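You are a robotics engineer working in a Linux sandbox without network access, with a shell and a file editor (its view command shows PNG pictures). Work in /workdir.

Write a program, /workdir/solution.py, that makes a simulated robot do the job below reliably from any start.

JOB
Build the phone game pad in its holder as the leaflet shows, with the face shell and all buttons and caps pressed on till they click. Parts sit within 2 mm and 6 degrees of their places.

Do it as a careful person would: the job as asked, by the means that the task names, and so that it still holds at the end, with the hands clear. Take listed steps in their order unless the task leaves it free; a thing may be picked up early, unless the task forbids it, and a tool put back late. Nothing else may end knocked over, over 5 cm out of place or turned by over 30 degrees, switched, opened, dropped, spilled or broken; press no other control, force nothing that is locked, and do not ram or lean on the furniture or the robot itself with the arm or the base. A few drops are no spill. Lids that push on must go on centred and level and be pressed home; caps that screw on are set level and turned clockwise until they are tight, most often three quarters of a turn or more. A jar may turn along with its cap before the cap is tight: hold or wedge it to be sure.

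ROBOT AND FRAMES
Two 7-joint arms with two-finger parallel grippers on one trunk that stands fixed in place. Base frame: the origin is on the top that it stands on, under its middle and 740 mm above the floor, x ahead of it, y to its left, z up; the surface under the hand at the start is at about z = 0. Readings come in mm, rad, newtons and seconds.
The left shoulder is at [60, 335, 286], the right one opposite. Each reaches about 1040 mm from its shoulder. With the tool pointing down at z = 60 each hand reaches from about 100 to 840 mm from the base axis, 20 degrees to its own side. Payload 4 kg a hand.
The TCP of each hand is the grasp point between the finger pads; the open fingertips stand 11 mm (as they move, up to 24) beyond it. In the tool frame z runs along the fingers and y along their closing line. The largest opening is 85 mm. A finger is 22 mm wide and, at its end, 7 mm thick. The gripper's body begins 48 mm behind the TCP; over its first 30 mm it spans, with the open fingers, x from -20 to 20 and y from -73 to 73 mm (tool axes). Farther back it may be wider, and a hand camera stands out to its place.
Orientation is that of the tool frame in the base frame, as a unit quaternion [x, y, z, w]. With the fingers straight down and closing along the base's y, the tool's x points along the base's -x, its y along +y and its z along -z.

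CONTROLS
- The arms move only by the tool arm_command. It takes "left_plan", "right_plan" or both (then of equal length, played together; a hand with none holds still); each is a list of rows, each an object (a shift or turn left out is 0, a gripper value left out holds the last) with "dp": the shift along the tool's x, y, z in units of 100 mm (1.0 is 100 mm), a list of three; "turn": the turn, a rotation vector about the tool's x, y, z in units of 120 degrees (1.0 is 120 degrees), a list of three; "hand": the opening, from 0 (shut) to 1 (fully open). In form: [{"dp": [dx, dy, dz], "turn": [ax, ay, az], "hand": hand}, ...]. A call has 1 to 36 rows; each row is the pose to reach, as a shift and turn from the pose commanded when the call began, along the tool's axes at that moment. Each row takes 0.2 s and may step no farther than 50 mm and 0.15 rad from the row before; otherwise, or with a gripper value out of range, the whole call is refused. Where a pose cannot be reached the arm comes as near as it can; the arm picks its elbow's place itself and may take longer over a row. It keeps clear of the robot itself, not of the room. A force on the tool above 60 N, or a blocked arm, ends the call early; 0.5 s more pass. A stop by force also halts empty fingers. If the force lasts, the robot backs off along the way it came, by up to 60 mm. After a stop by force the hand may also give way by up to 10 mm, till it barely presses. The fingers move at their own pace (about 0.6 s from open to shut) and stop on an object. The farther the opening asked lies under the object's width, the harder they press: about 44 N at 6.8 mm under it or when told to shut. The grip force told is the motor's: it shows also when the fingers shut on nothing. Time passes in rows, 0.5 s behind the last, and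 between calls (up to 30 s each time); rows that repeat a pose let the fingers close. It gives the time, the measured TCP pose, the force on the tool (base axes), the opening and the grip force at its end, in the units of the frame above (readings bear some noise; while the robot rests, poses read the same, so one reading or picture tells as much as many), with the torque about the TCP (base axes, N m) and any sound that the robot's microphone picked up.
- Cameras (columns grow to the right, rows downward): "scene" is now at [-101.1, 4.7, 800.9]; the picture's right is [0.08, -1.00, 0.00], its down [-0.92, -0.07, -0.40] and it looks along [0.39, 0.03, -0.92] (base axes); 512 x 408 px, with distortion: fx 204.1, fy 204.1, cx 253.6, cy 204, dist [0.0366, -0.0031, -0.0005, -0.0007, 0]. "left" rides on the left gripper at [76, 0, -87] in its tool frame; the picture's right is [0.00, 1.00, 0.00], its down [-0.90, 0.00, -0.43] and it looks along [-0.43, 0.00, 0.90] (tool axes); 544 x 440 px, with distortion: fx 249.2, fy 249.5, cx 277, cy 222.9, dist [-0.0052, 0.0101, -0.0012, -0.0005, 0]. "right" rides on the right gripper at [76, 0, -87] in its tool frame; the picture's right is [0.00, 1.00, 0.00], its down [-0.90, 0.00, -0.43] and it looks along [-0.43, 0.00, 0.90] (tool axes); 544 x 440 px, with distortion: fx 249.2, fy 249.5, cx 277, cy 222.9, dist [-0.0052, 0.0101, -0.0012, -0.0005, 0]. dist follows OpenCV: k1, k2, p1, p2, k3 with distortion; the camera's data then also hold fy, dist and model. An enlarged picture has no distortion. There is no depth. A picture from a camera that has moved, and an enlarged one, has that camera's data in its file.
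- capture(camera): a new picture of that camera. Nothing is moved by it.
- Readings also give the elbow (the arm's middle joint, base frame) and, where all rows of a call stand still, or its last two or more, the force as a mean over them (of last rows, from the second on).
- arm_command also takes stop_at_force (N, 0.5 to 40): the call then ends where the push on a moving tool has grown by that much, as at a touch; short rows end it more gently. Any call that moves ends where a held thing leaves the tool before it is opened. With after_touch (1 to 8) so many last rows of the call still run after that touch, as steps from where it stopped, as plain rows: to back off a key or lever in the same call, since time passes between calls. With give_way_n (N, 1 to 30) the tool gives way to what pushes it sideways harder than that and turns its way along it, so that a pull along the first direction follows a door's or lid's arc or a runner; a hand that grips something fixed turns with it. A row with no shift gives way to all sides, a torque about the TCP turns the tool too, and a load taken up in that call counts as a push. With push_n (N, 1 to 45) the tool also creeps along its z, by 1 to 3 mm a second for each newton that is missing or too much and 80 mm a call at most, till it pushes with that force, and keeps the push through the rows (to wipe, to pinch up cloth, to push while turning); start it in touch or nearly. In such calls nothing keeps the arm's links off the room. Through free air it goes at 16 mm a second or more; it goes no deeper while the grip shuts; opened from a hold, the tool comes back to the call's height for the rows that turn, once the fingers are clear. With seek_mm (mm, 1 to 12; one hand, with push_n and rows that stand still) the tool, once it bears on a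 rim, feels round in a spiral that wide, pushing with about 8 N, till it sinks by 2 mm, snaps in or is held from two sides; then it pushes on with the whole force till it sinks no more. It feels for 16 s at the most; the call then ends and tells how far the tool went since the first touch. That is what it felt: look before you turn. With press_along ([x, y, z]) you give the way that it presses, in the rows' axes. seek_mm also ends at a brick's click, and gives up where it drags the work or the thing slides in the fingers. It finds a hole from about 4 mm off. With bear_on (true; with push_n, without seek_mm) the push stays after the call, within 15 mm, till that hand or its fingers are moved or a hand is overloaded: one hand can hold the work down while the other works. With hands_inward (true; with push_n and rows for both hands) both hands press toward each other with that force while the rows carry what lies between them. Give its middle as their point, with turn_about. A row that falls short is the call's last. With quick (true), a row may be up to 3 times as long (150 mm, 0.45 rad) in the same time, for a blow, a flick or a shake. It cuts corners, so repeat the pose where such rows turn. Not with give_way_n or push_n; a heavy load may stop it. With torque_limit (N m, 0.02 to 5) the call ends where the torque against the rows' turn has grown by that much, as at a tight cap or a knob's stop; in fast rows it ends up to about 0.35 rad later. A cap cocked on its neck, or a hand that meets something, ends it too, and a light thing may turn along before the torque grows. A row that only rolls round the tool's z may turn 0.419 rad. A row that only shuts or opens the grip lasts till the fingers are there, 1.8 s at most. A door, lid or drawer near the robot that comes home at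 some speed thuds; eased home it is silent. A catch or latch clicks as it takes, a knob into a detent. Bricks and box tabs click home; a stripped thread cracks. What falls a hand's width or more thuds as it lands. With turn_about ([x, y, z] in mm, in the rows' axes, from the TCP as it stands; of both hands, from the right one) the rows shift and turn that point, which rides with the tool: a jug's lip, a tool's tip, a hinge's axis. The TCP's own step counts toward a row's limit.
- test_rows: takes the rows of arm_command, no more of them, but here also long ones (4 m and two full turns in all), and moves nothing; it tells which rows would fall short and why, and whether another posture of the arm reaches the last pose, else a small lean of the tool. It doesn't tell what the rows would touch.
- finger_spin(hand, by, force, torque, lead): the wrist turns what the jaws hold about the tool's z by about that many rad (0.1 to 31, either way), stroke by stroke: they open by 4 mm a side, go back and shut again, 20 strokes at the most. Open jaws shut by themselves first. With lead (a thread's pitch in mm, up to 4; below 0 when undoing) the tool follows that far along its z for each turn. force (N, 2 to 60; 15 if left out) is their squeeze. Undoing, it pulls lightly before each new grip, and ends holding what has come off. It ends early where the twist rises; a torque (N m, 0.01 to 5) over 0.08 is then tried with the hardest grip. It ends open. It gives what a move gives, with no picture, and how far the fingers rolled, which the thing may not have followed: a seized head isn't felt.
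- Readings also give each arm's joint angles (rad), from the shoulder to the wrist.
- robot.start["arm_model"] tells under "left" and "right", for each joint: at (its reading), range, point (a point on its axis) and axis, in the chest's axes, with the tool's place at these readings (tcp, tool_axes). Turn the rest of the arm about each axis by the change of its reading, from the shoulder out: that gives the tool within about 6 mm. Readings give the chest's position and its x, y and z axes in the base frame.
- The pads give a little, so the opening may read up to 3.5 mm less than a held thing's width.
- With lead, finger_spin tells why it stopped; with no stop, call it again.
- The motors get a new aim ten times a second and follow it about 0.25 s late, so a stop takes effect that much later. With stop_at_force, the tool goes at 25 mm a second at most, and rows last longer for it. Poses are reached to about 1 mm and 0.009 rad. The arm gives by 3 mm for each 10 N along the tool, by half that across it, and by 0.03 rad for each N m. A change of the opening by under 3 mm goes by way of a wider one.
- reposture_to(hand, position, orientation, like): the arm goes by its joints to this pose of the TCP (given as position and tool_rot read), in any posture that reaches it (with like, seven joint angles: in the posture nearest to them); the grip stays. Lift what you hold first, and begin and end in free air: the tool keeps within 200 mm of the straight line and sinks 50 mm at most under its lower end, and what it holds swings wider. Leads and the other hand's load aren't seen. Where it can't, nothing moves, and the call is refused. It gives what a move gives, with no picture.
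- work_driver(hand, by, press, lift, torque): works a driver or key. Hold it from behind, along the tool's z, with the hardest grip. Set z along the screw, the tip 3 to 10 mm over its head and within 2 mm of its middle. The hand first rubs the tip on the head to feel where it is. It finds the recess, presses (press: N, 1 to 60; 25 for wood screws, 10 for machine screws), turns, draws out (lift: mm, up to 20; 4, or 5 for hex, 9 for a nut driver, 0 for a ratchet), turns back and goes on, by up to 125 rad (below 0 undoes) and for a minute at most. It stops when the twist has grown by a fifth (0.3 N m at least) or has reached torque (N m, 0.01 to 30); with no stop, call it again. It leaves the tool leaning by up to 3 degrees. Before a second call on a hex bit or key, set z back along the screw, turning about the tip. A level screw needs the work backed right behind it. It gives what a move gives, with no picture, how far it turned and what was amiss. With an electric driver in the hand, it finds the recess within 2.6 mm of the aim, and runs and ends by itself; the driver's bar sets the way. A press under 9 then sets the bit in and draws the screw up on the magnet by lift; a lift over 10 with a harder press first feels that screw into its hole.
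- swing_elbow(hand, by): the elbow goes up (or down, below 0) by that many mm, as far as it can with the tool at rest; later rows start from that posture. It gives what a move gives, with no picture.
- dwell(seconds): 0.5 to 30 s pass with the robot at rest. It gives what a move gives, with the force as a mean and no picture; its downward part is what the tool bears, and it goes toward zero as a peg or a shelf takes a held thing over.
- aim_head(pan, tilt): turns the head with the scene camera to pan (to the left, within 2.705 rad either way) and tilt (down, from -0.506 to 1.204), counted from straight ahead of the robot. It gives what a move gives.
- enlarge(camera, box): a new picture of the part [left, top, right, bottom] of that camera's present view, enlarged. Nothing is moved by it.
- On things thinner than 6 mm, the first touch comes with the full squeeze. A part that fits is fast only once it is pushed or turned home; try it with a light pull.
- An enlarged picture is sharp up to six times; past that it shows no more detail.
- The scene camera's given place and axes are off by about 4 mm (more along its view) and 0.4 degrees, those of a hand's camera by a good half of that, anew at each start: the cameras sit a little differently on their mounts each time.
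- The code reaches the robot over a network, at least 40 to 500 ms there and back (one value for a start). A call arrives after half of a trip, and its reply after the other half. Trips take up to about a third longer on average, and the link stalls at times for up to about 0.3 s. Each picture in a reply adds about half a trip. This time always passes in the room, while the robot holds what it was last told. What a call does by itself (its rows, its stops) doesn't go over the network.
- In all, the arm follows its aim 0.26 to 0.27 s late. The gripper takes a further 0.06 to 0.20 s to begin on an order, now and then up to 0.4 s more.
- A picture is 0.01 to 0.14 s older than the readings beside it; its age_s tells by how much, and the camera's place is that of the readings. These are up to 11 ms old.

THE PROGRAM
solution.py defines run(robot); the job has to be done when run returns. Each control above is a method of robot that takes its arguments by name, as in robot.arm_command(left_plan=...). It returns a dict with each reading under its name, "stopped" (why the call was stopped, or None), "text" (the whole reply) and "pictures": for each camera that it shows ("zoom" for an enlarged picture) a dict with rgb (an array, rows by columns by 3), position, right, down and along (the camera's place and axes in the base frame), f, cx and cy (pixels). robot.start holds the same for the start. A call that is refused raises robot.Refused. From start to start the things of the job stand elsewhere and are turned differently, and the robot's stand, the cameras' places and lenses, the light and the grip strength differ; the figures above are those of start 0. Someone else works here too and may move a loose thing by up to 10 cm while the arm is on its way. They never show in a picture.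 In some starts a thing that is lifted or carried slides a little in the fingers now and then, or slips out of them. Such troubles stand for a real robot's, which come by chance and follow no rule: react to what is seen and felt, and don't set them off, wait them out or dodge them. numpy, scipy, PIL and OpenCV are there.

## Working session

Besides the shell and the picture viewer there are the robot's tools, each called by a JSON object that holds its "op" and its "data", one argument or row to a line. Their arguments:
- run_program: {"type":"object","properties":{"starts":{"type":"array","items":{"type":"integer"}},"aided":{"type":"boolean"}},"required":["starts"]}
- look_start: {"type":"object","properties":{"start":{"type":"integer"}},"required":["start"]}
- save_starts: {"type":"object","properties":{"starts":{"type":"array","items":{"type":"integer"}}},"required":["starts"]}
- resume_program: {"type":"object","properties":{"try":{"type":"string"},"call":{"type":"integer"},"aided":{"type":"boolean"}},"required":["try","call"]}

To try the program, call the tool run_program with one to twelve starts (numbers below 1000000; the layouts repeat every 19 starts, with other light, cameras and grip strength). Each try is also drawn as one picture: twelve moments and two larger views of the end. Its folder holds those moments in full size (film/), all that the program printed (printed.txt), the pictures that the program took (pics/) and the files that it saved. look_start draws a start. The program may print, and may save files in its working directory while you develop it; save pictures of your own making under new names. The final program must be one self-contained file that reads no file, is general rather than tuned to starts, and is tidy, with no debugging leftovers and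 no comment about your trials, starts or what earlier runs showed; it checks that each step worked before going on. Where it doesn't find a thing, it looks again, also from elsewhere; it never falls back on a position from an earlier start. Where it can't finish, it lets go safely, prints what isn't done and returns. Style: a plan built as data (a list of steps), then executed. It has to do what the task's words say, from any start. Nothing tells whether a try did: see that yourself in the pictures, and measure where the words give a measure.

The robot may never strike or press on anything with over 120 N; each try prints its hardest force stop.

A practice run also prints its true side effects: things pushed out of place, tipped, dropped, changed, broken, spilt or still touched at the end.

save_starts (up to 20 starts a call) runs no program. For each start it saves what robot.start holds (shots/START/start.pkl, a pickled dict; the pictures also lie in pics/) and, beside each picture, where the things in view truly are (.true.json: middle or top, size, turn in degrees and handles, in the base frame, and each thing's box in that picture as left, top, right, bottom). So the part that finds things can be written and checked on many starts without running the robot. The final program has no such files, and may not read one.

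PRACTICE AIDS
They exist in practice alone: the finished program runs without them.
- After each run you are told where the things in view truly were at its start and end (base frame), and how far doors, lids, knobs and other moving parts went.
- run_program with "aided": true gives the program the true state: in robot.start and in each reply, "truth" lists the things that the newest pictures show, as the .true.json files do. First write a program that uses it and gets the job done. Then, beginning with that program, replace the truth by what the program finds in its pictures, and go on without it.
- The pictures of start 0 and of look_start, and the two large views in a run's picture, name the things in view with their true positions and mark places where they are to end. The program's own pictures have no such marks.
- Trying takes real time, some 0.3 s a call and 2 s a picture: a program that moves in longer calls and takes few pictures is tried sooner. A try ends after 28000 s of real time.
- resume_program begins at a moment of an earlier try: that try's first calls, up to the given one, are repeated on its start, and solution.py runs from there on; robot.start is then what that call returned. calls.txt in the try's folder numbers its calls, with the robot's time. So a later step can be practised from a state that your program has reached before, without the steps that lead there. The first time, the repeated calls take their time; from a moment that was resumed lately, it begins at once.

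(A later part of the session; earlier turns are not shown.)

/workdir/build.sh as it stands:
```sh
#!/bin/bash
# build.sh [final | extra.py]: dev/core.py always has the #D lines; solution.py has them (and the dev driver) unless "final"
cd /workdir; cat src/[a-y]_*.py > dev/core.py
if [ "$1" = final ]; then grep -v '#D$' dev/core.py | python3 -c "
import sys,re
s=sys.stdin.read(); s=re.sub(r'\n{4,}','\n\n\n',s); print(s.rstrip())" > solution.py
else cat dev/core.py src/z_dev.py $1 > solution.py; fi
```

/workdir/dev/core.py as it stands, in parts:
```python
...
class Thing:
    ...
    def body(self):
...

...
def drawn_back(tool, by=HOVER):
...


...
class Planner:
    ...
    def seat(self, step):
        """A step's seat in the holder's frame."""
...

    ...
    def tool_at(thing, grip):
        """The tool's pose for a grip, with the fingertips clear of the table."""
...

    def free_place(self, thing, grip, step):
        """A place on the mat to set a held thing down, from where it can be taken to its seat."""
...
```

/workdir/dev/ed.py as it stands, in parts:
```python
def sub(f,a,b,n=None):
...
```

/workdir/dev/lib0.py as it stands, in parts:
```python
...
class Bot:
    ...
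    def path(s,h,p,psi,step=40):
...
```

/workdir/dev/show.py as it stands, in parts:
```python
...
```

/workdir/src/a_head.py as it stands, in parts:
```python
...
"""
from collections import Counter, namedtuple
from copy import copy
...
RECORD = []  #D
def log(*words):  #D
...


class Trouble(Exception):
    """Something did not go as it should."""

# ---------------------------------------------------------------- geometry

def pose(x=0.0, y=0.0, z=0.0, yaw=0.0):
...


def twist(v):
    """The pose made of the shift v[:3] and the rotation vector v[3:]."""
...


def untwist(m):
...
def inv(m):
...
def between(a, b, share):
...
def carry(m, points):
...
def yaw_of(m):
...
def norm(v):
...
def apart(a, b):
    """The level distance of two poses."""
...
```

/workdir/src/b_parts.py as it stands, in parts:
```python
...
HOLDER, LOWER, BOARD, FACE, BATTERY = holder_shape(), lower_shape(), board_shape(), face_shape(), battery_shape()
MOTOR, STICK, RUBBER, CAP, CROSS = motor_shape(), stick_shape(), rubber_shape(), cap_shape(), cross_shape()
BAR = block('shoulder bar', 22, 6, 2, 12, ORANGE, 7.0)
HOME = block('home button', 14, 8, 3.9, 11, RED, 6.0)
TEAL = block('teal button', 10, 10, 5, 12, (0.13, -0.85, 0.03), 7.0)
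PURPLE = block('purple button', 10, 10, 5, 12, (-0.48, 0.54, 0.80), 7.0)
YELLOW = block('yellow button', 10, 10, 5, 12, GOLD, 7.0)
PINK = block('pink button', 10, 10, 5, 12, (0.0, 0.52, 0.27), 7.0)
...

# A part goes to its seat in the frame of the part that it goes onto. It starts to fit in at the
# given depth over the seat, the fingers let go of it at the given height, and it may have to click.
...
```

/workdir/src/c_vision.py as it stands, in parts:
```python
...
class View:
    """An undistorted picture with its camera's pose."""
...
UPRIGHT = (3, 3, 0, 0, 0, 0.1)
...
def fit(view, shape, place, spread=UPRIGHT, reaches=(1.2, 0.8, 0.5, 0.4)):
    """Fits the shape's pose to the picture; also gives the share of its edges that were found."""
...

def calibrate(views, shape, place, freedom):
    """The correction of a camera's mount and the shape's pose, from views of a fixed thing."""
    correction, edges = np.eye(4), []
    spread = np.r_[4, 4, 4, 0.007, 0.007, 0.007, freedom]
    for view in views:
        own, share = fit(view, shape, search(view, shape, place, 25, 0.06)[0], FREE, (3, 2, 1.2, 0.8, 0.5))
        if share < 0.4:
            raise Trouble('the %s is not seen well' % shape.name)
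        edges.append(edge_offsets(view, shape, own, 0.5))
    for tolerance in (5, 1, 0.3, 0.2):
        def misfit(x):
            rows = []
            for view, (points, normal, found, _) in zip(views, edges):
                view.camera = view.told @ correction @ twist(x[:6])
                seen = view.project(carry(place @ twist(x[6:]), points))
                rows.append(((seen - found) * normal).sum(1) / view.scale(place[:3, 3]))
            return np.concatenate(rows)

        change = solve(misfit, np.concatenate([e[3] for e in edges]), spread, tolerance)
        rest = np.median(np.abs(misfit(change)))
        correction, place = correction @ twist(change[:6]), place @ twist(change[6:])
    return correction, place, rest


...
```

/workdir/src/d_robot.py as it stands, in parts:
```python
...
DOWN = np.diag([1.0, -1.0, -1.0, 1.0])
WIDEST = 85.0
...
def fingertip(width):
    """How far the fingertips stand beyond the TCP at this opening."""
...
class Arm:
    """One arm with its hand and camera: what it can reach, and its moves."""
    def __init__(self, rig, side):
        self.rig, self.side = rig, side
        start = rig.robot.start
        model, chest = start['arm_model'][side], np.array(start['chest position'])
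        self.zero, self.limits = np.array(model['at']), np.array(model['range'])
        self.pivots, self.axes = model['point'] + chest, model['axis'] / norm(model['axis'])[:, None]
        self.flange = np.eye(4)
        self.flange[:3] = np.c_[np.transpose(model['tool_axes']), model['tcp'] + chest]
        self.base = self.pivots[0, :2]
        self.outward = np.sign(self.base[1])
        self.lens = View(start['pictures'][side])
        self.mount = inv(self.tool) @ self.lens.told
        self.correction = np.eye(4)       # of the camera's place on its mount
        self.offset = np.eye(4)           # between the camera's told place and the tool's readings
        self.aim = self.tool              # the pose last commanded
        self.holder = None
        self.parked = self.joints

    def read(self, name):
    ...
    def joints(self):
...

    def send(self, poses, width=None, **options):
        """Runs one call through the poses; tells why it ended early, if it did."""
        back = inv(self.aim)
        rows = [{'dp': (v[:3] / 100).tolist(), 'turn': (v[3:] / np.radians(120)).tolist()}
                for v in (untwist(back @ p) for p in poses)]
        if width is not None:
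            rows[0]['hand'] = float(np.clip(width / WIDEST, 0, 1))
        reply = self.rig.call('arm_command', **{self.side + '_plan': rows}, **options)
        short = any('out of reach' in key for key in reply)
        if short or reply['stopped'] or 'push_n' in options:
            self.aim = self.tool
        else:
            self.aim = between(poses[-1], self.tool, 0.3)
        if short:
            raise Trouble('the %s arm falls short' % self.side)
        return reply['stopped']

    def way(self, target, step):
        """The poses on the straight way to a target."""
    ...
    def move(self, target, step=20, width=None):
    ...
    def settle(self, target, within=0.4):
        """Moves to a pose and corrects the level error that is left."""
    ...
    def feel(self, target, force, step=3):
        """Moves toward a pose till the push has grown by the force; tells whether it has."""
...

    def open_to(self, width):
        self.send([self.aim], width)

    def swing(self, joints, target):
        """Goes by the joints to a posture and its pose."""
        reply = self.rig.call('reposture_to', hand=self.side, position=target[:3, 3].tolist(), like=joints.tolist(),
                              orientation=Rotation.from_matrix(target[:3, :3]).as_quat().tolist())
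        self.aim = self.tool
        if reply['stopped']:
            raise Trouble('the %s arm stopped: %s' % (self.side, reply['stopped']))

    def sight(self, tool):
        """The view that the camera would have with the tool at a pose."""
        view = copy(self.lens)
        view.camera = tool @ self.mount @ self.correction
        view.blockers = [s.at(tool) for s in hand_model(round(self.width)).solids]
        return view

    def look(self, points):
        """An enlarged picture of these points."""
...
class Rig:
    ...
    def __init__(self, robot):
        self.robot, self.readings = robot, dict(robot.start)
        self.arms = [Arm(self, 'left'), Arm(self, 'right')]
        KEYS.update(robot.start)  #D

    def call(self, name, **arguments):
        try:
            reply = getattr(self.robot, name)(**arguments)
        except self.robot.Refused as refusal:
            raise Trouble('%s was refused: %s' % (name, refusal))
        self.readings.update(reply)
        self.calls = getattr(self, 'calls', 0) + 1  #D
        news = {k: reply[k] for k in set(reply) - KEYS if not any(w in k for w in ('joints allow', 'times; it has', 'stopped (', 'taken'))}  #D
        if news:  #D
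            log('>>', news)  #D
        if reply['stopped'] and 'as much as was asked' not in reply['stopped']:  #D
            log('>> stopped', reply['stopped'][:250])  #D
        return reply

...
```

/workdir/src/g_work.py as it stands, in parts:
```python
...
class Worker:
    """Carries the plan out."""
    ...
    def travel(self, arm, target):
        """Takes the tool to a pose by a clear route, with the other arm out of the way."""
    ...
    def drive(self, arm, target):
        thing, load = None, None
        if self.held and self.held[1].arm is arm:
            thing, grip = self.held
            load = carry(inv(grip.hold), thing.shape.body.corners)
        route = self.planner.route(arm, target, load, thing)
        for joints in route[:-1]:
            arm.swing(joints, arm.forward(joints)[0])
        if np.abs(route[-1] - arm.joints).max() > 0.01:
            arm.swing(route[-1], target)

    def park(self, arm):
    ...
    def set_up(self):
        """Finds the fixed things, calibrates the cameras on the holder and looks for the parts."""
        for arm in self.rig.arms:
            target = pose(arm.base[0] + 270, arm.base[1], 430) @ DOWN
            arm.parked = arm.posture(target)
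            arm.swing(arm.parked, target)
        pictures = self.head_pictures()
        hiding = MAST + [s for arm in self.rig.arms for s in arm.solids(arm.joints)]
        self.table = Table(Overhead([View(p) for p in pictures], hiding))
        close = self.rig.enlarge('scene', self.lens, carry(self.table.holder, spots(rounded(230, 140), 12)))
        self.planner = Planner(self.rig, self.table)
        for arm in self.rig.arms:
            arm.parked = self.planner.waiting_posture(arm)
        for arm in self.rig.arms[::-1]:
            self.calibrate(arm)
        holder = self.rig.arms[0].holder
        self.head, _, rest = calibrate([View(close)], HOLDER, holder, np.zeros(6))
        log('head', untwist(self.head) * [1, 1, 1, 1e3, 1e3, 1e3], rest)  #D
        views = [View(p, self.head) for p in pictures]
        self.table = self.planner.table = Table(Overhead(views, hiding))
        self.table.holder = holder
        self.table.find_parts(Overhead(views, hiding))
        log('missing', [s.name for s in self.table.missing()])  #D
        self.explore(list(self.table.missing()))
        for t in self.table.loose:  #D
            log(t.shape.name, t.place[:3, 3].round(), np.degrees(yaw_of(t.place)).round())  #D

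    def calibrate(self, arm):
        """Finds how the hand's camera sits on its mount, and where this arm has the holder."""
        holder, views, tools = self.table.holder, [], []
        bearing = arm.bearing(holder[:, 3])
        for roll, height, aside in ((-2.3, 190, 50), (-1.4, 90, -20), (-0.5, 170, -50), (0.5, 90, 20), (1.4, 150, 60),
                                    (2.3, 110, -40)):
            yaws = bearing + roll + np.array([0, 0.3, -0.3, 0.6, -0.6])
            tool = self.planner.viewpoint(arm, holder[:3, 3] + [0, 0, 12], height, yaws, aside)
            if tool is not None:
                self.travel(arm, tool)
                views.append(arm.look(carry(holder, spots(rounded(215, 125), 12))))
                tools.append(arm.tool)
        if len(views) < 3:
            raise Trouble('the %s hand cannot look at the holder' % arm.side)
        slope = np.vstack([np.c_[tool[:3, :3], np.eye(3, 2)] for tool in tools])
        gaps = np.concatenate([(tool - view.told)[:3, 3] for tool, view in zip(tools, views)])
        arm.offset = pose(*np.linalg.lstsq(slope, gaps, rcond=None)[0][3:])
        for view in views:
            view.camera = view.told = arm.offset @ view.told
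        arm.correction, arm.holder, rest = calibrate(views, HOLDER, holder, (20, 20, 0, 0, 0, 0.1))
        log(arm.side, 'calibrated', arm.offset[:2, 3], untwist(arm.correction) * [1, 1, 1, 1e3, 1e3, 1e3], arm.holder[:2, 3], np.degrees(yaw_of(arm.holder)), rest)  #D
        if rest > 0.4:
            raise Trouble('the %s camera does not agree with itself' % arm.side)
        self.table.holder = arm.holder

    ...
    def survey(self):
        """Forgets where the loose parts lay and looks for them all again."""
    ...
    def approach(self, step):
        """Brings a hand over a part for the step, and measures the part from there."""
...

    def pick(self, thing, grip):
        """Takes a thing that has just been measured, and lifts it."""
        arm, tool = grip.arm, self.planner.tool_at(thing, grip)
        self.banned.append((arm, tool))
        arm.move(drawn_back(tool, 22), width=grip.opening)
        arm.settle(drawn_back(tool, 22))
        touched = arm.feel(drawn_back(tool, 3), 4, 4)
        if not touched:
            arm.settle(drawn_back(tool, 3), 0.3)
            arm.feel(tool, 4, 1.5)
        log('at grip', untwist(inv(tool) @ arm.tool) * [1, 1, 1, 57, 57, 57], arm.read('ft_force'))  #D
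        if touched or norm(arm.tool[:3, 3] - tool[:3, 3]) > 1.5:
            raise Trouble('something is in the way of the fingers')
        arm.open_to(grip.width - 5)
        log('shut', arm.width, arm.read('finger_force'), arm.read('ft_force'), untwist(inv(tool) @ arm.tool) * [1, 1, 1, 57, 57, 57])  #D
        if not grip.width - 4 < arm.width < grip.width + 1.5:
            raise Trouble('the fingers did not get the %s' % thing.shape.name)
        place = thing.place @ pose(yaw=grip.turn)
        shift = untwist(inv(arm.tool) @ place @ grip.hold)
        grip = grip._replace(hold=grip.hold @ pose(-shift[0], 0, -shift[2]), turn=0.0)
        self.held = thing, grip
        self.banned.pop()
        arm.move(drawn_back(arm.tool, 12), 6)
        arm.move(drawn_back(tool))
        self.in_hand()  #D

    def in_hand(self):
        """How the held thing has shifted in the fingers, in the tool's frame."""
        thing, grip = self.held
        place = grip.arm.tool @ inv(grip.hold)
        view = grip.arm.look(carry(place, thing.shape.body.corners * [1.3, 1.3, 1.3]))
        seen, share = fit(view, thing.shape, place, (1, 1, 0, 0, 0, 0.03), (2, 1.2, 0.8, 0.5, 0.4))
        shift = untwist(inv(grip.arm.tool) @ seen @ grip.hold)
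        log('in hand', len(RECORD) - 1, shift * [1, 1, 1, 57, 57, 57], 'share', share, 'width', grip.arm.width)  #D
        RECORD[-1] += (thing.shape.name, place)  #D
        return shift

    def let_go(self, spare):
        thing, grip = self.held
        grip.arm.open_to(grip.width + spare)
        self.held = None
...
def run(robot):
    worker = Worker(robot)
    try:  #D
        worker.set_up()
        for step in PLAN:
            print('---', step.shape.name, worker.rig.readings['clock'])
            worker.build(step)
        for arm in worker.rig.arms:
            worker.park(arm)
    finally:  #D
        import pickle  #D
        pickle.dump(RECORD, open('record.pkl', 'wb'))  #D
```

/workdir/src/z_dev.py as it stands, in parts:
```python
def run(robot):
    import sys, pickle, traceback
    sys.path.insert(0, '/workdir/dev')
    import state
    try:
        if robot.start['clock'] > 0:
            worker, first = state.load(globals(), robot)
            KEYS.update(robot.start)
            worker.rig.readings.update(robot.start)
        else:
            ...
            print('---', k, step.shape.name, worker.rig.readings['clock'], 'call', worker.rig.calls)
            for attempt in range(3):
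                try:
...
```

{"op": "resume_program", "data": {
  "try": "012_start0",
  "call": 55,
  "aided": true
}}

```text
start 0: the program ran to its end; ended at 663 s after 347 calls; force stops 0; side effects: none; picture: runs/014_start0/film.png
truly, at the start (base frame, mm): lower shell middle [148.0, 112.0, 9.0], turned -144.0 degrees; pad battery middle [462.0, 546.0, 4.0], turned -172.0 degrees; circuit board middle [366.0, 258.0, 14.0], turned -119.0 degrees; rumble motor middle [541.0, 331.0, 5.0], turned -36.0 degrees; stick module middle [484.0, -21.0, 8.0], turned -55.0 degrees; contact rubber middle [340.0, 463.0, 14.0], turned -118.0 degrees; rumble motor middle [438.0, 478.0, 5.0], turned -131.0 degrees; stick module middle [469.0, 392.0, 8.0], turned -26.0 degrees; contact rubber middle [310.0, 406.0, 14.0], turned -118.0 degrees; face shell middle [265.0, -238.0, 8.0], turned 34.0 degrees; shoulder bar middle [399.0, 89.0, 6.0], turned 78.0 degrees; shoulder bar middle [390.0, -385.0, 6.0], turned -3.0 degrees; direction cross middle [448.0, -93.0, 7.0], turned -157.0 degrees; home button middle [412.0, -47.0, 6.0], turned 139.0 degrees; play button middle [273.0, -118.0, 6.0], turned 44.0 degrees; play button middle [353.0, -363.0, 6.0], turned -5.0 degrees
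truly, at the end (base frame, mm): lower shell middle [148.0, 112.0, 9.0], turned -144.0 degrees; pad battery middle [462.0, 546.0, 4.0], turned -172.0 degrees; circuit board middle [366.0, 258.0, 14.0], turned -119.0 degrees; rumble motor middle [541.0, 331.0, 5.0], turned -36.0 degrees; stick module middle [482.0, 52.0, 8.0], turned -59.0 degrees; contact rubber middle [340.0, 463.0, 14.0], turned -118.0 degrees; stick module middle [483.0, 182.0, 8.0], turned -29.0 degrees; contact rubber middle [310.0, 406.0, 14.0], turned -118.0 degrees; face shell middle [265.0, -238.0, 8.0], turned 34.0 degrees; shoulder bar middle [501.0, 72.0, 6.0], turned 78.0 degrees; thumb cap middle [397.0, -142.0, 7.0], turned -149.0 degrees; shoulder bar middle [373.0, -171.0, 6.0], turned -2.0 degrees; thumb cap middle [209.0, -71.0, 7.0], turned -135.0 degrees; direction cross middle [379.0, -87.0, 7.0], turned -157.0 degrees; home button middle [449.0, -16.0, 4.0], turned 100.0 degrees; play button middle [273.0, -117.0, 6.0], turned 44.0 degrees
: [373.0, -171.0, 6.0], 'size': [22.0, 6.0, 12.0], 'yaw': -2.0, 'tilt': 0, 'foot_top_z': [0.0, 12.0]}]
   view 22
   view 23
  recognise purple button [np.float32(0.96)]
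  inspect 24 purple button [ 273.47 -117.35    0.  ] 0.00 moved 1.70 share 0.96
  at grip [-0.17  0.16  1.5  -0.25 -0.05  0.13] [1.1 0.2 0.1]
ERR Trouble('something is in the way of the fingers')
  recognise stick module [np.float32(0.99)]
  inspect 25 stick module [484.54 -21.13   0.  ] 35.60 moved 4.54 share 0.99
  at grip [ 0.02  0.21  0.5  -0.1   0.05 -0.29] [0.1 0.4 0.1]
  shut 15.80 25.7 [ 0.3 -0.7  1. ] [-0.22  0.53 -0.2  -0.1   0.05 -0.29]
  in hand 26 [0.58 0.12 0.   0.   0.   0.15] share 0.91 width 15.80
DROP stick module 60 [431.5  83.5   0. ] [{'name': 'stick module', 'centre': [482.0, 52.0, 8.0], 'size': [16.0, 16.0, 16.0], 'yaw': -59.0, 'tilt': 0, 'foot_top_z': [0.0, 16.0]}]
   view 27
   view 28
  recognise stick module [np.float32(0.95)]
  inspect 29 stick module [469.28 392.15   0.  ] -25.70 moved 3.34 share 0.95
  at grip [ 0.04 -0.19  0.9  -0.22  0.05  0.06] [ 1.  -0.7  0.5]
  shut 16.10 25.4 [ 0.1 -0.1  0.1] [ 0.09 -0.32  0.8  -0.33  0.08 -0.05]
  in hand 30 [-0.18  0.01 -0.   -0.   -0.   -1.39] share 0.94 width 16.10
DROP stick module 25 [431.5 163.5   0. ] [{'name': 'stick module', 'centre': [483.0, 182.0, 8.0], 'size': [16.0, 16.0, 16.0], 'yaw': -29.0, 'tilt': 0, 'foot_top_z': [0.0, 16.0]}]
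   view 31
   view 32
  recognise direction cross [np.float32(0.99)]
  inspect 33 direction cross [447.64 -92.85   0.  ] 23.36 moved 4.08 share 0.99
  at grip [ 0.6  -0.23 -0.2   0.    0.   -0.07] [ 0.4 -0.8 -0.9]
  shut 24.80 25.7 [-0.1  0.1  0.6] [ 0.56 -0.14 -0.3   0.    0.   -0.07]
  in hand 34 [-0.13 -0.12 -0.    0.    0.   -0.46] share 1.00 width 24.80
DROP direction cross 60 [431.5 -76.5   0. ] [{'name': 'direction cross', 'centre': [379.0, -87.0, 7.0], 'size': [25.0, 25.0, 15.0], 'yaw': -157.0, 'tilt': 0, 'foot_top_z': [0.0, 15.0]}]
   view 35
   view 36
  recognise thumb cap [np.float32(0.84)]
  inspect 37 thumb cap [ 204.72 -476.44    0.  ] 0.00 moved 1.41 share 0.84
  at grip [ 0.1  -0.14 -0.2   0.11 -0.06 -0.01] [ 0.4 -0.2  0.4]
  shut 17.30 21.5 [-0.1  0.9 -0.4] [ 0.19 -0.14 -0.22  0.11 -0.06 -0.01]
  in hand 38 [-0.75 -0.06  0.2   0.   -0.    0.  ] share 0.97 width 17.30
DROP thumb cap 25 [ 207.5 -124.5    0. ] [{'name': 'thumb cap', 'centre': [209.0, -71.0, 7.0], 'size': [18.0, 18.0, 15.0], 'yaw': -135.0, 'tilt': 0, 'foot_top_z': [0.0, 15.0]}]
   view 39
   view 40
```

```bash
cd /workdir; grep "DROP\|ERR\|view\|>>" runs/014_start0/printed.txt | cut -c1-260; python3 dev/rec.py 014 -r 2 3 6 7 10 11 14 15 18 2>&1 | tail -3
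```

```text
DROP thumb cap 60 [ 351.5 -140.5    0. ] [{'name': 'thumb cap', 'centre': [397.0, -142.0, 7.0], 'size': [18.0, 18.0, 15.0], 'yaw': -149.0, 'tilt': 63, 'foot_top_z': [-6.0, 21.0]}]
   view 2
   view 3
DROP yellow button 25 [ 335.5 -140.5    0. ] [{'name': 'play button', 'centre': [286.0, -130.0, 5.0], 'size': [10.0, 10.0, 12.0], 'yaw': 64.0, 'tilt': 90, 'foot_top_z': [-1.0, 11.0]}]
   view 6
   view 7
DROP home button 60 [431.5   3.5   0. ] [{'name': 'home button', 'centre': [449.0, -16.0, 4.0], 'size': [14.0, 8.0, 11.0], 'yaw': 100.0, 'tilt': 90, 'foot_top_z': [0.0, 8.0]}]
   view 10
   view 11
DROP pink button 25 [ 207.5 -108.5    0. ] []
ERR ValueError('min() iterable argument is empty')
DROP teal button 60 [447.5  51.5   0. ] []
ERR ValueError('min() iterable argument is empty')
DROP shoulder bar 25 [447.5  99.5   0. ] [{'name': 'shoulder bar', 'centre': [501.0, 72.0, 6.0], 'size': [22.0, 6.0, 12.0], 'yaw': 78.0, 'tilt': 0, 'foot_top_z': [0.0, 12.0]}]
   view 18
   view 19
DROP shoulder bar 60 [ 399.5 -220.5    0. ] [{'name': 'shoulder bar', 'centre': [373.0, -171.0, 6.0], 'size': [22.0, 6.0, 12.0], 'yaw': -2.0, 'tilt': 0, 'foot_top_z': [0.0, 12.0]}]
   view 22
   view 23
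ERR Trouble('something is in the way of the fingers')
DROP stick module 60 [431.5  83.5   0. ] [{'name': 'stick module', 'centre': [482.0, 52.0, 8.0], 'size': [16.0, 16.0, 16.0], 'yaw': -59.0, 'tilt': 0, 'foot_top_z': [0.0, 16.0]}]
   view 27
   view 28
DROP stick module 25 [431.5 163.5   0. ] [{'name': 'stick module', 'centre': [483.0, 182.0, 8.0], 'size': [16.0, 16.0, 16.0], 'yaw': -29.0, 'tilt': 0, 'foot_top_z': [0.0, 16.0]}]
   view 31
   view 32
DROP direction cross 60 [431.5 -76.5   0. ] [{'name': 'direction cross', 'centre': [379.0, -87.0, 7.0], 'size': [25.0, 25.0, 15.0], 'yaw': -157.0, 'tilt': 0, 'foot_top_z': [0.0, 15.0]}]
   view 35
   view 36
DROP thumb cap 25 [ 207.5 -124.5    0. ] [{'name': 'thumb cap', 'centre': [209.0, -71.0, 7.0], 'size': [18.0, 18.0, 15.0], 'yaw': -135.0, 'tilt': 0, 'foot_top_z': [0.0, 15.0]}]
   view 39
   view 40
```

View /workdir/tmp/rec.png

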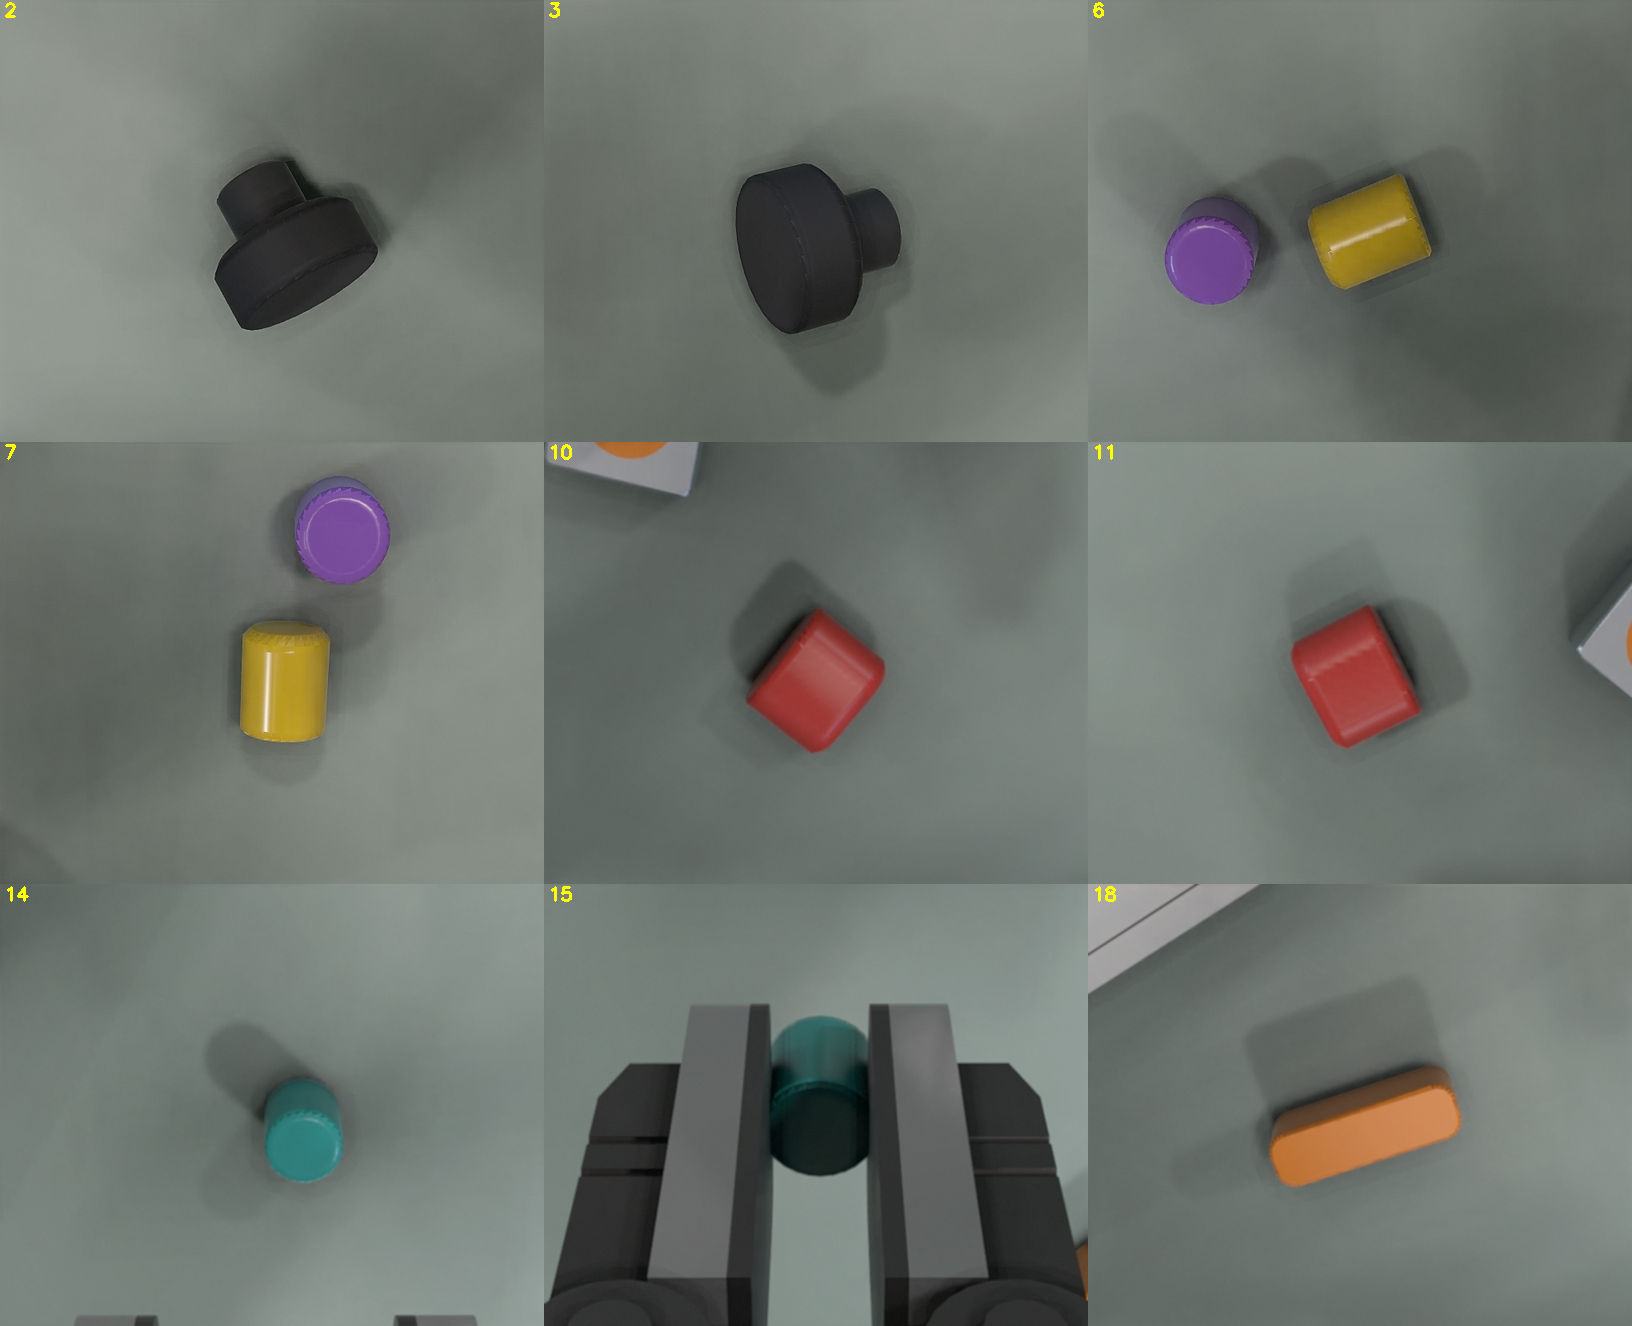

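View /workdir/runs/014_start0/film.png

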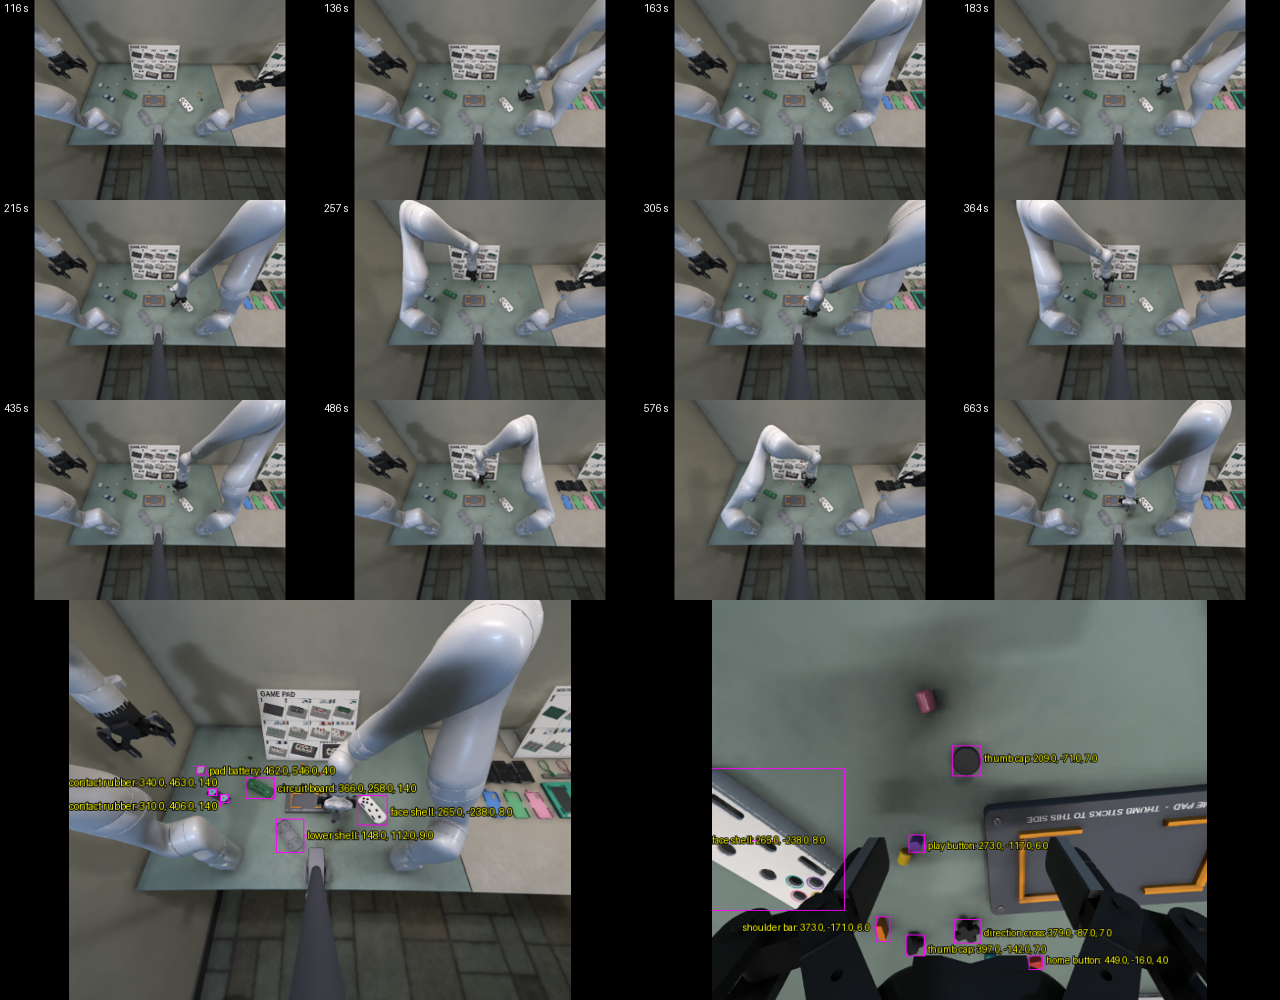

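```bash
cd /workdir
grep -h -o "'[^']*times; it has[^']*': [^}]*" runs/010_start0/printed.txt | head -2 | cut -c1-300
python3 - <<'E'
import sys; sys.path.insert(0,'/workdir/dev')
from ed import sub
sub('a_head.py','''# ---------------------------------------------------------------- geometry
''','''class Slip(Trouble):
    """The held thing has left the fingers."""


# ---------------------------------------------------------------- geometry
''')
s=open('/workdir/src/b_parts.py').read()
s=s[:s.index('# A part goes to its seat')]+'''# A part goes to its seat in the frame of the part that it goes onto, and starts to fit in at the given
# depth over the seat. The fingers let go of it at the given height over the seat, and press it on
# with the given force if it has to click.
Step = namedtuple('Step', 'shape onto seat depth let_go press', defaults=(0.0, 0.0))

PLAN = [
    Step(LOWER, HOLDER, pose(0, 0, 12), 6),
    Step(BATTERY, LOWER, pose(0, 0, 2), 3),
    Step(MOTOR, LOWER, pose(-44.5, 0, 2.2), 3),
    Step(MOTOR, LOWER, pose(44.5, 0, 2.2), 3),
    Step(BOARD, LOWER, pose(0, 0, 12.5), 6),
    Step(RUBBER, BOARD, pose(-46, -2, 1.6), 3),
    Step(RUBBER, BOARD, pose(46, -2, 1.6), 3),
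    Step(STICK, BOARD, pose(-16.3, -12, 1.9), 3),
    Step(STICK, BOARD, pose(16.3, -12, 1.9), 3),
    Step(FACE, LOWER, pose(0, 0, 10.8), 11, 0.0, 15),
    Step(HOME, FACE, pose(0, 13.9, 9.4), 7, 3.0, 8),
    Step(BAR, FACE, pose(-34, 22.4, 8.8), 7.5, 2.8, 8),
    Step(BAR, FACE, pose(34, 22.4, 8.8), 7.5, 2.8, 8),
    Step(PURPLE, FACE, pose(46, 9.6, 9.3), 7, 2.3, 8),
    Step(TEAL, FACE, pose(34.4, -2, 9.3), 7, 2.3, 8),
    Step(PINK, FACE, pose(46, -13.6, 9.3), 7, 2.3, 8),
    Step(YELLOW, FACE, pose(57.6, -2, 9.3), 7, 2.3, 8),
    Step(CROSS, FACE, pose(-45.8, -2, 9.3), 7, 0.0, 8),
    Step(CAP, FACE, pose(-16.35, -12, 13.0), 7, 0.0, 8),
    Step(CAP, FACE, pose(16.35, -12, 13.0), 7, 0.0, 8),
]


'''
open('/workdir/src/b_parts.py','w').write(s)

sub('d_robot.py','''        self.mount = inv(self.tool) @ self.lens.told
''','''        self.mount = inv(self.tool) @ self.lens.told       # the camera's pose in the tool's frame
''')
sub('d_robot.py','view.camera = tool @ self.mount @ self.correction','view.camera = tool @ self.mount')
sub('d_robot.py','''        self.readings.update(reply)
''','''        self.readings.update(reply)
        self.sounds += re.findall('snap|pop', str(reply.get('heard', '')))
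''')
sub('d_robot.py','''        return reply

    def other''','''        if 'left the tool' in (reply['stopped'] or ''):
            raise Slip('the part slipped out of the fingers')
        return reply

    def other''')
sub('d_robot.py','''        self.arms = [Arm(self, 'left'), Arm(self, 'right')]
''','''        self.arms = [Arm(self, 'left'), Arm(self, 'right')]
        self.sounds = []
''')
sub('a_head.py','from collections import','import re\nfrom collections import')
sub('d_robot.py','''        reply = self.rig.call('arm_command', **{self.side + '_plan': rows}, **options)
        short = any('out of reach' in key for key in reply)
        if short or reply['stopped'] or 'push_n' in options:
            self.aim = self.tool
        else:
            self.aim = between(poses[-1], self.tool, 0.3)
        if short:
            raise Trouble('the %s arm falls short' % self.side)
        return reply['stopped']
''','''        reply = self.command('arm_command', **{self.side + '_plan': rows}, **options)
        if any('out of reach' in key for key in reply):
            raise Trouble('the %s arm falls short' % self.side)
        if not reply['stopped'] and 'push_n' not in options:
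            self.aim = between(poses[-1], self.tool, 0.3)
        return reply['stopped']
''')
sub('d_robot.py','''    def send(self, poses''','''    def command(self, name, **arguments):
        try:
            return self.rig.call(name, **arguments)
        finally:
            self.aim = self.tool

    def send(self, poses''')
sub('d_robot.py','''        reply = self.rig.call('reposture_to', hand=self.side, position=target[:3, 3].tolist(), like=joints.tolist(),
                              orientation=Rotation.from_matrix(target[:3, :3]).as_quat().tolist())
        self.aim = self.tool
''','''        reply = self.command('reposture_to', hand=self.side, position=target[:3, 3].tolist(), like=joints.tolist(),
                             orientation=Rotation.from_matrix(target[:3, :3]).as_quat().tolist())
''')
sub('d_robot.py','''    def open_to(self''','''    def seek(self):
        """Feels round for the place at which the held thing sinks in."""
        self.send([self.aim] * 2, push_n=10, seek_mm=3)

    def open_to(self''')
sub('d_robot.py',"'stopped (', 'taken'","'stopped (', 'stopped in row', 'taken'")

# head calibration: the many edge points are far from independent
sub('c_vision.py','''def calibrate(views, shape, place, freedom):''','''def calibrate(views, shape, place, freedom, trust=1.0):''')
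sub('c_vision.py','np.concatenate([e[3] for e in edges]), spread, tolerance)','trust * np.concatenate([e[3] for e in edges]), spread, tolerance)')

s=open('/workdir/src/g_work.py').read()
s=s.replace("calibrate([View(close)], HOLDER, holder, np.zeros(6))","calibrate([View(close)], HOLDER, holder, np.zeros(6), 0.002)")
s=s.replace('''        if rest > 0.4:''','''        mounts = [inv(tool) @ view.told @ arm.correction for tool, view in zip(tools, views)]
        arm.mount = mounts[0] @ twist(np.mean([untwist(inv(mounts[0]) @ m) for m in mounts], 0))
        if rest > 0.4:''')
s=s[:s.index('    def pick(self')]+'''    def pick(self, thing, grip):
        """Takes a thing that has just been measured, and lifts it."""
        arm, tool = grip.arm, self.planner.tool_at(thing, grip)
        self.banned.append((arm, tool))
        arm.move(drawn_back(tool, 22), width=grip.opening)
        arm.settle(drawn_back(tool, 22))
        touched = arm.feel(tool, 4, 3)
        if not touched and norm((arm.tool - tool)[:3, 3]) > 0.9:
            touched = arm.feel(tool, 4)
        log('at grip', touched, untwist(inv(tool) @ arm.tool) * [1, 1, 1, 57, 57, 57], arm.read('ft_force'))  #D
        if norm((arm.tool - tool)[:3, 3]) > (1.4 if touched else 2.5):
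            raise Trouble('something is in the way of the fingers')
        arm.open_to(grip.width - 7)
        log('shut', arm.width, arm.read('finger_force'), untwist(inv(tool) @ arm.tool) * [1, 1, 1, 57, 57, 57])  #D
        if not grip.width - 3.5 < arm.width < grip.width + 1.5:
            arm.open_to(grip.opening)
            raise Trouble('the fingers did not get the %s' % thing.shape.name)
        shift = untwist(inv(arm.tool) @ thing.place @ pose(yaw=grip.turn) @ grip.hold)
        self.held = thing, grip._replace(hold=grip.hold @ pose(-shift[0], 0, -shift[2]), turn=0.0)
        self.table.loose.remove(thing)
        self.banned.pop()
        self.in_hand()  #D
        arm.move(pose(z=12) @ arm.tool, 6)
        arm.move(drawn_back(tool))

    def in_hand(self):
        """How far the held thing has shifted in the fingers."""
        thing, grip = self.held
        place = grip.arm.tool @ inv(grip.hold)
        view = grip.arm.look(carry(place, thing.shape.body.corners * 1.3))
        view.camera = grip.arm.tool @ grip.arm.mount
        seen, share = fit(view, thing.shape, place, (1, 1, 0, 0, 0, 0.03), (2, 1.2, 0.8, 0.5, 0.4))
        shift = untwist(inv(grip.arm.tool) @ seen @ grip.hold)
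        log('in hand', len(RECORD) - 1, shift[[0, 1, 5]] * [1, 1, 57], 'share', share, 'width', grip.arm.width)  #D
        RECORD[-1] = RECORD[-1][:5] + (view.camera,) + RECORD[-1][6:] + (thing.shape.name, place)  #D
        return norm(carry(seen, thing.shape.body.corners) - carry(place, thing.shape.body.corners)).max() if share > 0.45 else np.inf

    def let_go(self, spare):
        thing, grip = self.held
        grip.arm.open_to(grip.width + spare)
        self.held = None

    def set_down(self, step):
        """Sets the held thing down on a free part of the mat."""
        thing, grip = self.held
        arm, place = grip.arm, self.planner.free_place(thing, grip, step)
        tool = place @ grip.hold
        log('set down', place[:3, 3])  #D
        self.travel(arm, drawn_back(tool))
        arm.move(pose(z=22) @ tool)
        arm.feel(pose(z=-4) @ tool, 2.5, 2)
        thing.place = pose(*(arm.tool @ inv(grip.hold))[:2, 3], 0, yaw_of(place))
        self.let_go(8)
        self.table.loose.append(thing)
        arm.move(drawn_back(tool))

    def insert(self, step):
        """Puts the held thing in its seat and lets go of it."""
        thing, grip = self.held
        arm, place = grip.arm, self.planner.seat(step)
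        tool = arm.holder @ place @ grip.hold
        tool = pose(*getattr(self, 'test', (0, 0))) @ tool  #D
        self.travel(arm, drawn_back(tool, 40))
        if self.in_hand() > 2:
            raise Trouble('the %s has slid in the fingers' % thing.shape.name)
        deep = thing.shape.tip + fingertip(grip.width) - grip.hold[2, 3]
        arm.settle(drawn_back(tool, step.depth + 4))
        log('over seat', untwist(inv(tool) @ arm.tool) * [1, 1, 1, 57, 57, 57])  #D
        self.rig.sounds = []
        touched = arm.feel(drawn_back(tool, step.let_go + deep if step.let_go else -4), 8, 1.5)
        log('in seat', touched, untwist(inv(tool) @ arm.tool) * [1, 1, 1, 57, 57, 57], arm.read('ft_force'), 'deep', deep)  #D
        limit = step.let_go + max(1.3, 0.25 * step.depth)
        if touched and (arm.tool - tool)[2, 3] > limit:
            arm.seek()
            log('sought', untwist(inv(tool) @ arm.tool) * [1, 1, 1, 57, 57, 57], arm.read('ft_force'))  #D
            if (arm.tool - tool)[2, 3] > limit:
                raise Trouble('the %s does not go in' % thing.shape.name)
        self.let_go(3.5)
        self.table.built.append(Thing(step.shape, place))
        arm.move(drawn_back(arm.tool, 10), 5)
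        arm.move(drawn_back(tool, 40))
        return arm

    def press(self, arm, step):
        """Presses the part last put in with the shut fingers, till it clicks."""
        top = arm.holder @ self.table.built[-1].place @ pose(z=step.shape.height + fingertip(0))
        top = pose(*top[:3, 3], yaw_of(arm.tool)) @ DOWN
        arm.open_to(0)
        arm.settle(drawn_back(top, 10), 0.6)
        for force in (step.press, 2 * step.press):
            arm.feel(top @ pose(z=0.4 * force + 2), force, 1)
            log('press', force, untwist(inv(top) @ arm.tool)[:3], arm.read('ft_force'))  #D
            if self.rig.sounds[-1:] == ['snap']:
                break
        arm.move(drawn_back(top, 40))
        if self.rig.sounds[-1:] != ['snap']:
            print('NO CLICK')  #D

    def check(self, arm):
        """Looks whether the part last put in sits in its place."""
        part = self.table.built[-1]
        shape, place = part.shape, arm.holder @ part.place
        arm.open_to(WIDEST if shape.large else 40)
        view = arm.look(carry(place, shape.body.corners * (1 + 14 / shape.radius)))
        seen, share = fit(view, shape, place, UPRIGHT, (2, 1.2, 0.8, 0.5, 0.4))
        log('placed', len(RECORD) - 1, untwist(inv(place) @ seen)[[0, 1, 5]] * [1, 1, 57], share)  #D
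        RECORD[-1] += (shape.name, place)  #D
        if shape.large and share > 0.45 and apart(seen, place) < 1.8:
            part.place = inv(arm.holder) @ seen

    def recover(self, step, trouble):
        """Gets the hands free and clear after something went wrong, and looks at the table again."""
        if isinstance(trouble, Slip):
            self.held[1].arm.open_to(self.held[1].width + 10)
            log('SLIP at', self.held[1].arm.tool[:3, 3], self.rig.readings['clock'])  #D
            self.held = None
        for arm in self.rig.arms:
            if arm.tool[2, 3] < 95:
                arm.move(pose(z=95 - arm.tool[2, 3]) @ arm.tool, 8)
        if self.held:
            self.set_down(step)
        else:
            self.survey()

    def build(self, step):
        """Does one step of the plan."""
        trouble = None
        for _ in range(8):
            try:
                if trouble:
                    self.recover(step, trouble)
                    trouble = None
                thing, grip, direct = self.approach(step)
                self.pick(thing, grip)
                if not direct:
                    self.set_down(step)
                    continue
                arm = self.insert(step)
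                if step.press:
                    self.press(arm, step)
                return self.check(arm)
            except Trouble as error:
                trouble = error
                print('TROUBLE', error)  #D
        raise trouble or Trouble('no grip serves')


def run(robot):
    worker = Worker(robot)
    worker.set_up()
    for step in PLAN:
        worker.build(step)
    for arm in worker.rig.arms:
        worker.park(arm)
'''
s=s.replace("load = carry(inv(grip.hold), thing.shape.body.corners)","load = carry(inv(grip.hold), thing.shape.body.corners)")
open('/workdir/src/g_work.py','w').write(s)
s=open('/workdir/src/z_dev.py').read()
s=s[:s.index('            for attempt in range(3)')]+'''            worker.build(step)
'''+s[s.index('        for arm in worker.rig.arms:'):]
open('/workdir/src/z_dev.py','w').write(s)
E
./build.sh; cat dev/t_dry.py | head -60; cat dev/t_plan.py | head -60
```

```text
'5.51 times; it has an f, cx and cy of its own': ''
'6.02 times; it has an f, cx and cy of its own': ''
from fake import *
import core,time
SH={s.name:s for s in INV}
def dry(i,verbose=False):
    mat,tall,holder,stands,loose,unseen=pickle.load(open(f'data/world{i}.pkl','rb'))
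    W=Worker(Fake(i)); T=Table.__new__(Table); T.mat,T.tall,T.holder,T.stands,T.unseen=mat,tall,holder,stands,unseen; T.built=[];T.mistaken=[]
    T.loose=[Thing(SH[n],P) for n,P in loose]; W.table=T; W.planner=Planner(W.rig,T); rig=W.rig; clock=[0]; ev=[]
    def swing(a,q,t):
        clock[0]+=np.abs(q-a.joints).max()/.4+1; rig.readings[a.side+'_joint angles']=q; setp(a,t)
    def setp(a,t): rig.readings[a.side+'_position']=t[:3,3]; rig.readings[a.side+'_tool_rot']=Rotation.from_matrix(t[:3,:3]).as_quat()
    def send(a,poses,width=None,**k):
        clock[0]+=.2*len(poses)+.7; q=a.posture(poses[-1]); 
        if q is not None: rig.readings[a.side+'_joint angles']=q
        setp(a,poses[-1])
        if width is not None: rig.readings[a.side+'_grip_width']=width+(3 if W.held is None and getattr(W,'closing',0) else 0)
    Arm.swing=swing; Arm.send=send; W.inspect=lambda a,t:True; W.in_hand=lambda:None
    op=W.pick
    def pick(t,g):
        W.closing=1; op(t,g); W.closing=0
    W.pick=pick
    Arm.look=lambda a,p:None; core.fit=lambda v,s,p,*a:(p,1); core.RECORD.append(())
    core.calibrate=lambda v,s,p,f:(np.eye(4),p,0)
    core.log=(lambda *w:print(*w) if w[0] in('grip','set down') else 0) if verbose else (lambda *w:None)
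    for a in rig.arms:
        put(rig,a,pose(330,a.base[1],430)@DOWN); a.parked=a.joints
    for a in rig.arms: a.parked=W.planner.waiting_posture(a)
    for a in rig.arms[::-1]: W.calibrate(a)
    ap=W.approach
    def approach(step):
        t,g,d=ap(step); tilt=np.degrees(np.arccos(-g.hold[2,2]))
        ev.append(g.arm.side[0].upper()+('' if d else '*%s(t%d)'%(t.shape.name[:5],tilt))+('' if g.opening-g.width>9 else '!')); return t,g,d
    W.approach=approach
    t0=time.time()
    for st in PLAN:
        if verbose: print('---',st.shape.name,'%.1f'%(time.time()-t0))
        try: W.build(st)
        except Trouble as e: ev.append('[FAIL %s: %s]'%(st.shape.name,e)); W.held=None; T.built.append(Thing(st.shape,W.planner.seat(st)))
    print(i,'sim %d s cpu %d s'%(clock[0],time.time()-t0),' '.join(ev),flush=True)
if __name__=='__main__':
    v='-v' in sys.argv
    for i in [int(a) for a in sys.argv[1:] if a!='-v']: dry(i,v)
from fake import *
import core,time
def world(i):
    d=pickle.load(open(f'data/survey{i}.pkl','rb')); rig=Rig(Fake(i))
    put(rig,rig.arms[0],pose(330,260,430,np.radians(-15))@DOWN); put(rig,rig.arms[1],pose(330,-330,430,0)@DOWN)
    body=MAST+[s for a in rig.arms for s in a.solids(a.joints)]
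    sc=dict(d['scene']); K=np.array([[sc['f'],0,sc['cx']],[0,sc['f'],sc['cy']],[0,0,1]]); sc['rgb']=cv2.undistort(sc['rgb'],K,sc['dist'])
    V=[View(sc)]+[View(p) for p in d['tiles']]
    T=Table(Overhead(V,body)); core.DEBUG.clear(); T.find_parts(Overhead(V,body)); n1=len(T.loose)
    for k in (0,4):
        if T.missing(): T.find_parts(Overhead([View(p) for p in d['hand'][k:k+4]],body))
    lf=T.tall[-1].corners
    print(i,'mat',CELL_X[T.mat].max(),CELL_Y[T.mat].min()-T.holder[1,3].round(),CELL_Y[T.mat].max()-T.holder[1,3].round(),'holder',T.holder[:2,3].round(),np.degrees(yaw_of(T.holder)).round(1),'leaf',norm(lf[0]-lf[4]).round(),n1,len(T.loose),[s.name for s in T.missing()])
    errs=[]
    for t in d['truth'].values():
        m=[x for x in T.loose if NAME.get(t['name'],t['name']) in x.shape.name and norm(x.place[:2,3]-t['centre'][:2])<26]
        P=pose(*t['centre'][:2],t['foot_top_z'][0],np.radians(t['yaw']))
        if not m:
            print('   MISSED',t['name'],t['centre']); sh=[s for s in INV if s.name==NAME.get(t['name'],t['name'])]
            if sh: T.loose.append(Thing(sh[0],P))
            continue
        x=m[0]; e=abs(np.degrees(wrap(yaw_of(x.place)-np.radians(t['yaw']),x.shape.period))) if x.shape.period else 0
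        errs.append(x.place[:2,3]-t['centre'][:2]); x.place=P; x.ok=1
        if e>8 and x.shape is not LOWER: print('   yaw',t['name'],round(e))
    off=np.median(errs,0)
    for x in T.loose:
        if not hasattr(x,'ok') and 'button' in x.shape.name: x.place=pose(*-off)@x.place
    T.holder=pose(*-off)@T.holder; T.tall[-1]=T.tall[-1].at(pose(*-off)); T.stands=[]; T.note_stands()
    acc=[x for x in core.DEBUG if x[0]>.38 and not x[3] and x[4]>0]; rej=[x for x in core.DEBUG if not x[3] and (x[0]<=.38 or x[4]<=0)]
    print('   low',[('%.2f'%x[0],x[1]) for x in sorted(acc,key=lambda x:x[0])[:2]],'rej',[('%.2f'%x[0],x[1],x[2].round()) for x in sorted(rej,key=lambda x:-x[0])[:2]])
    return T.mat,T.tall,T.holder,T.stands,[(x.shape.name,x.place) for x in T.loose],T.unseen
if __name__=='__main__':
    for i in map(int,sys.argv[1:] or range(19)): pickle.dump(world(i),open(f'data/world{i}.pkl','wb'))
```

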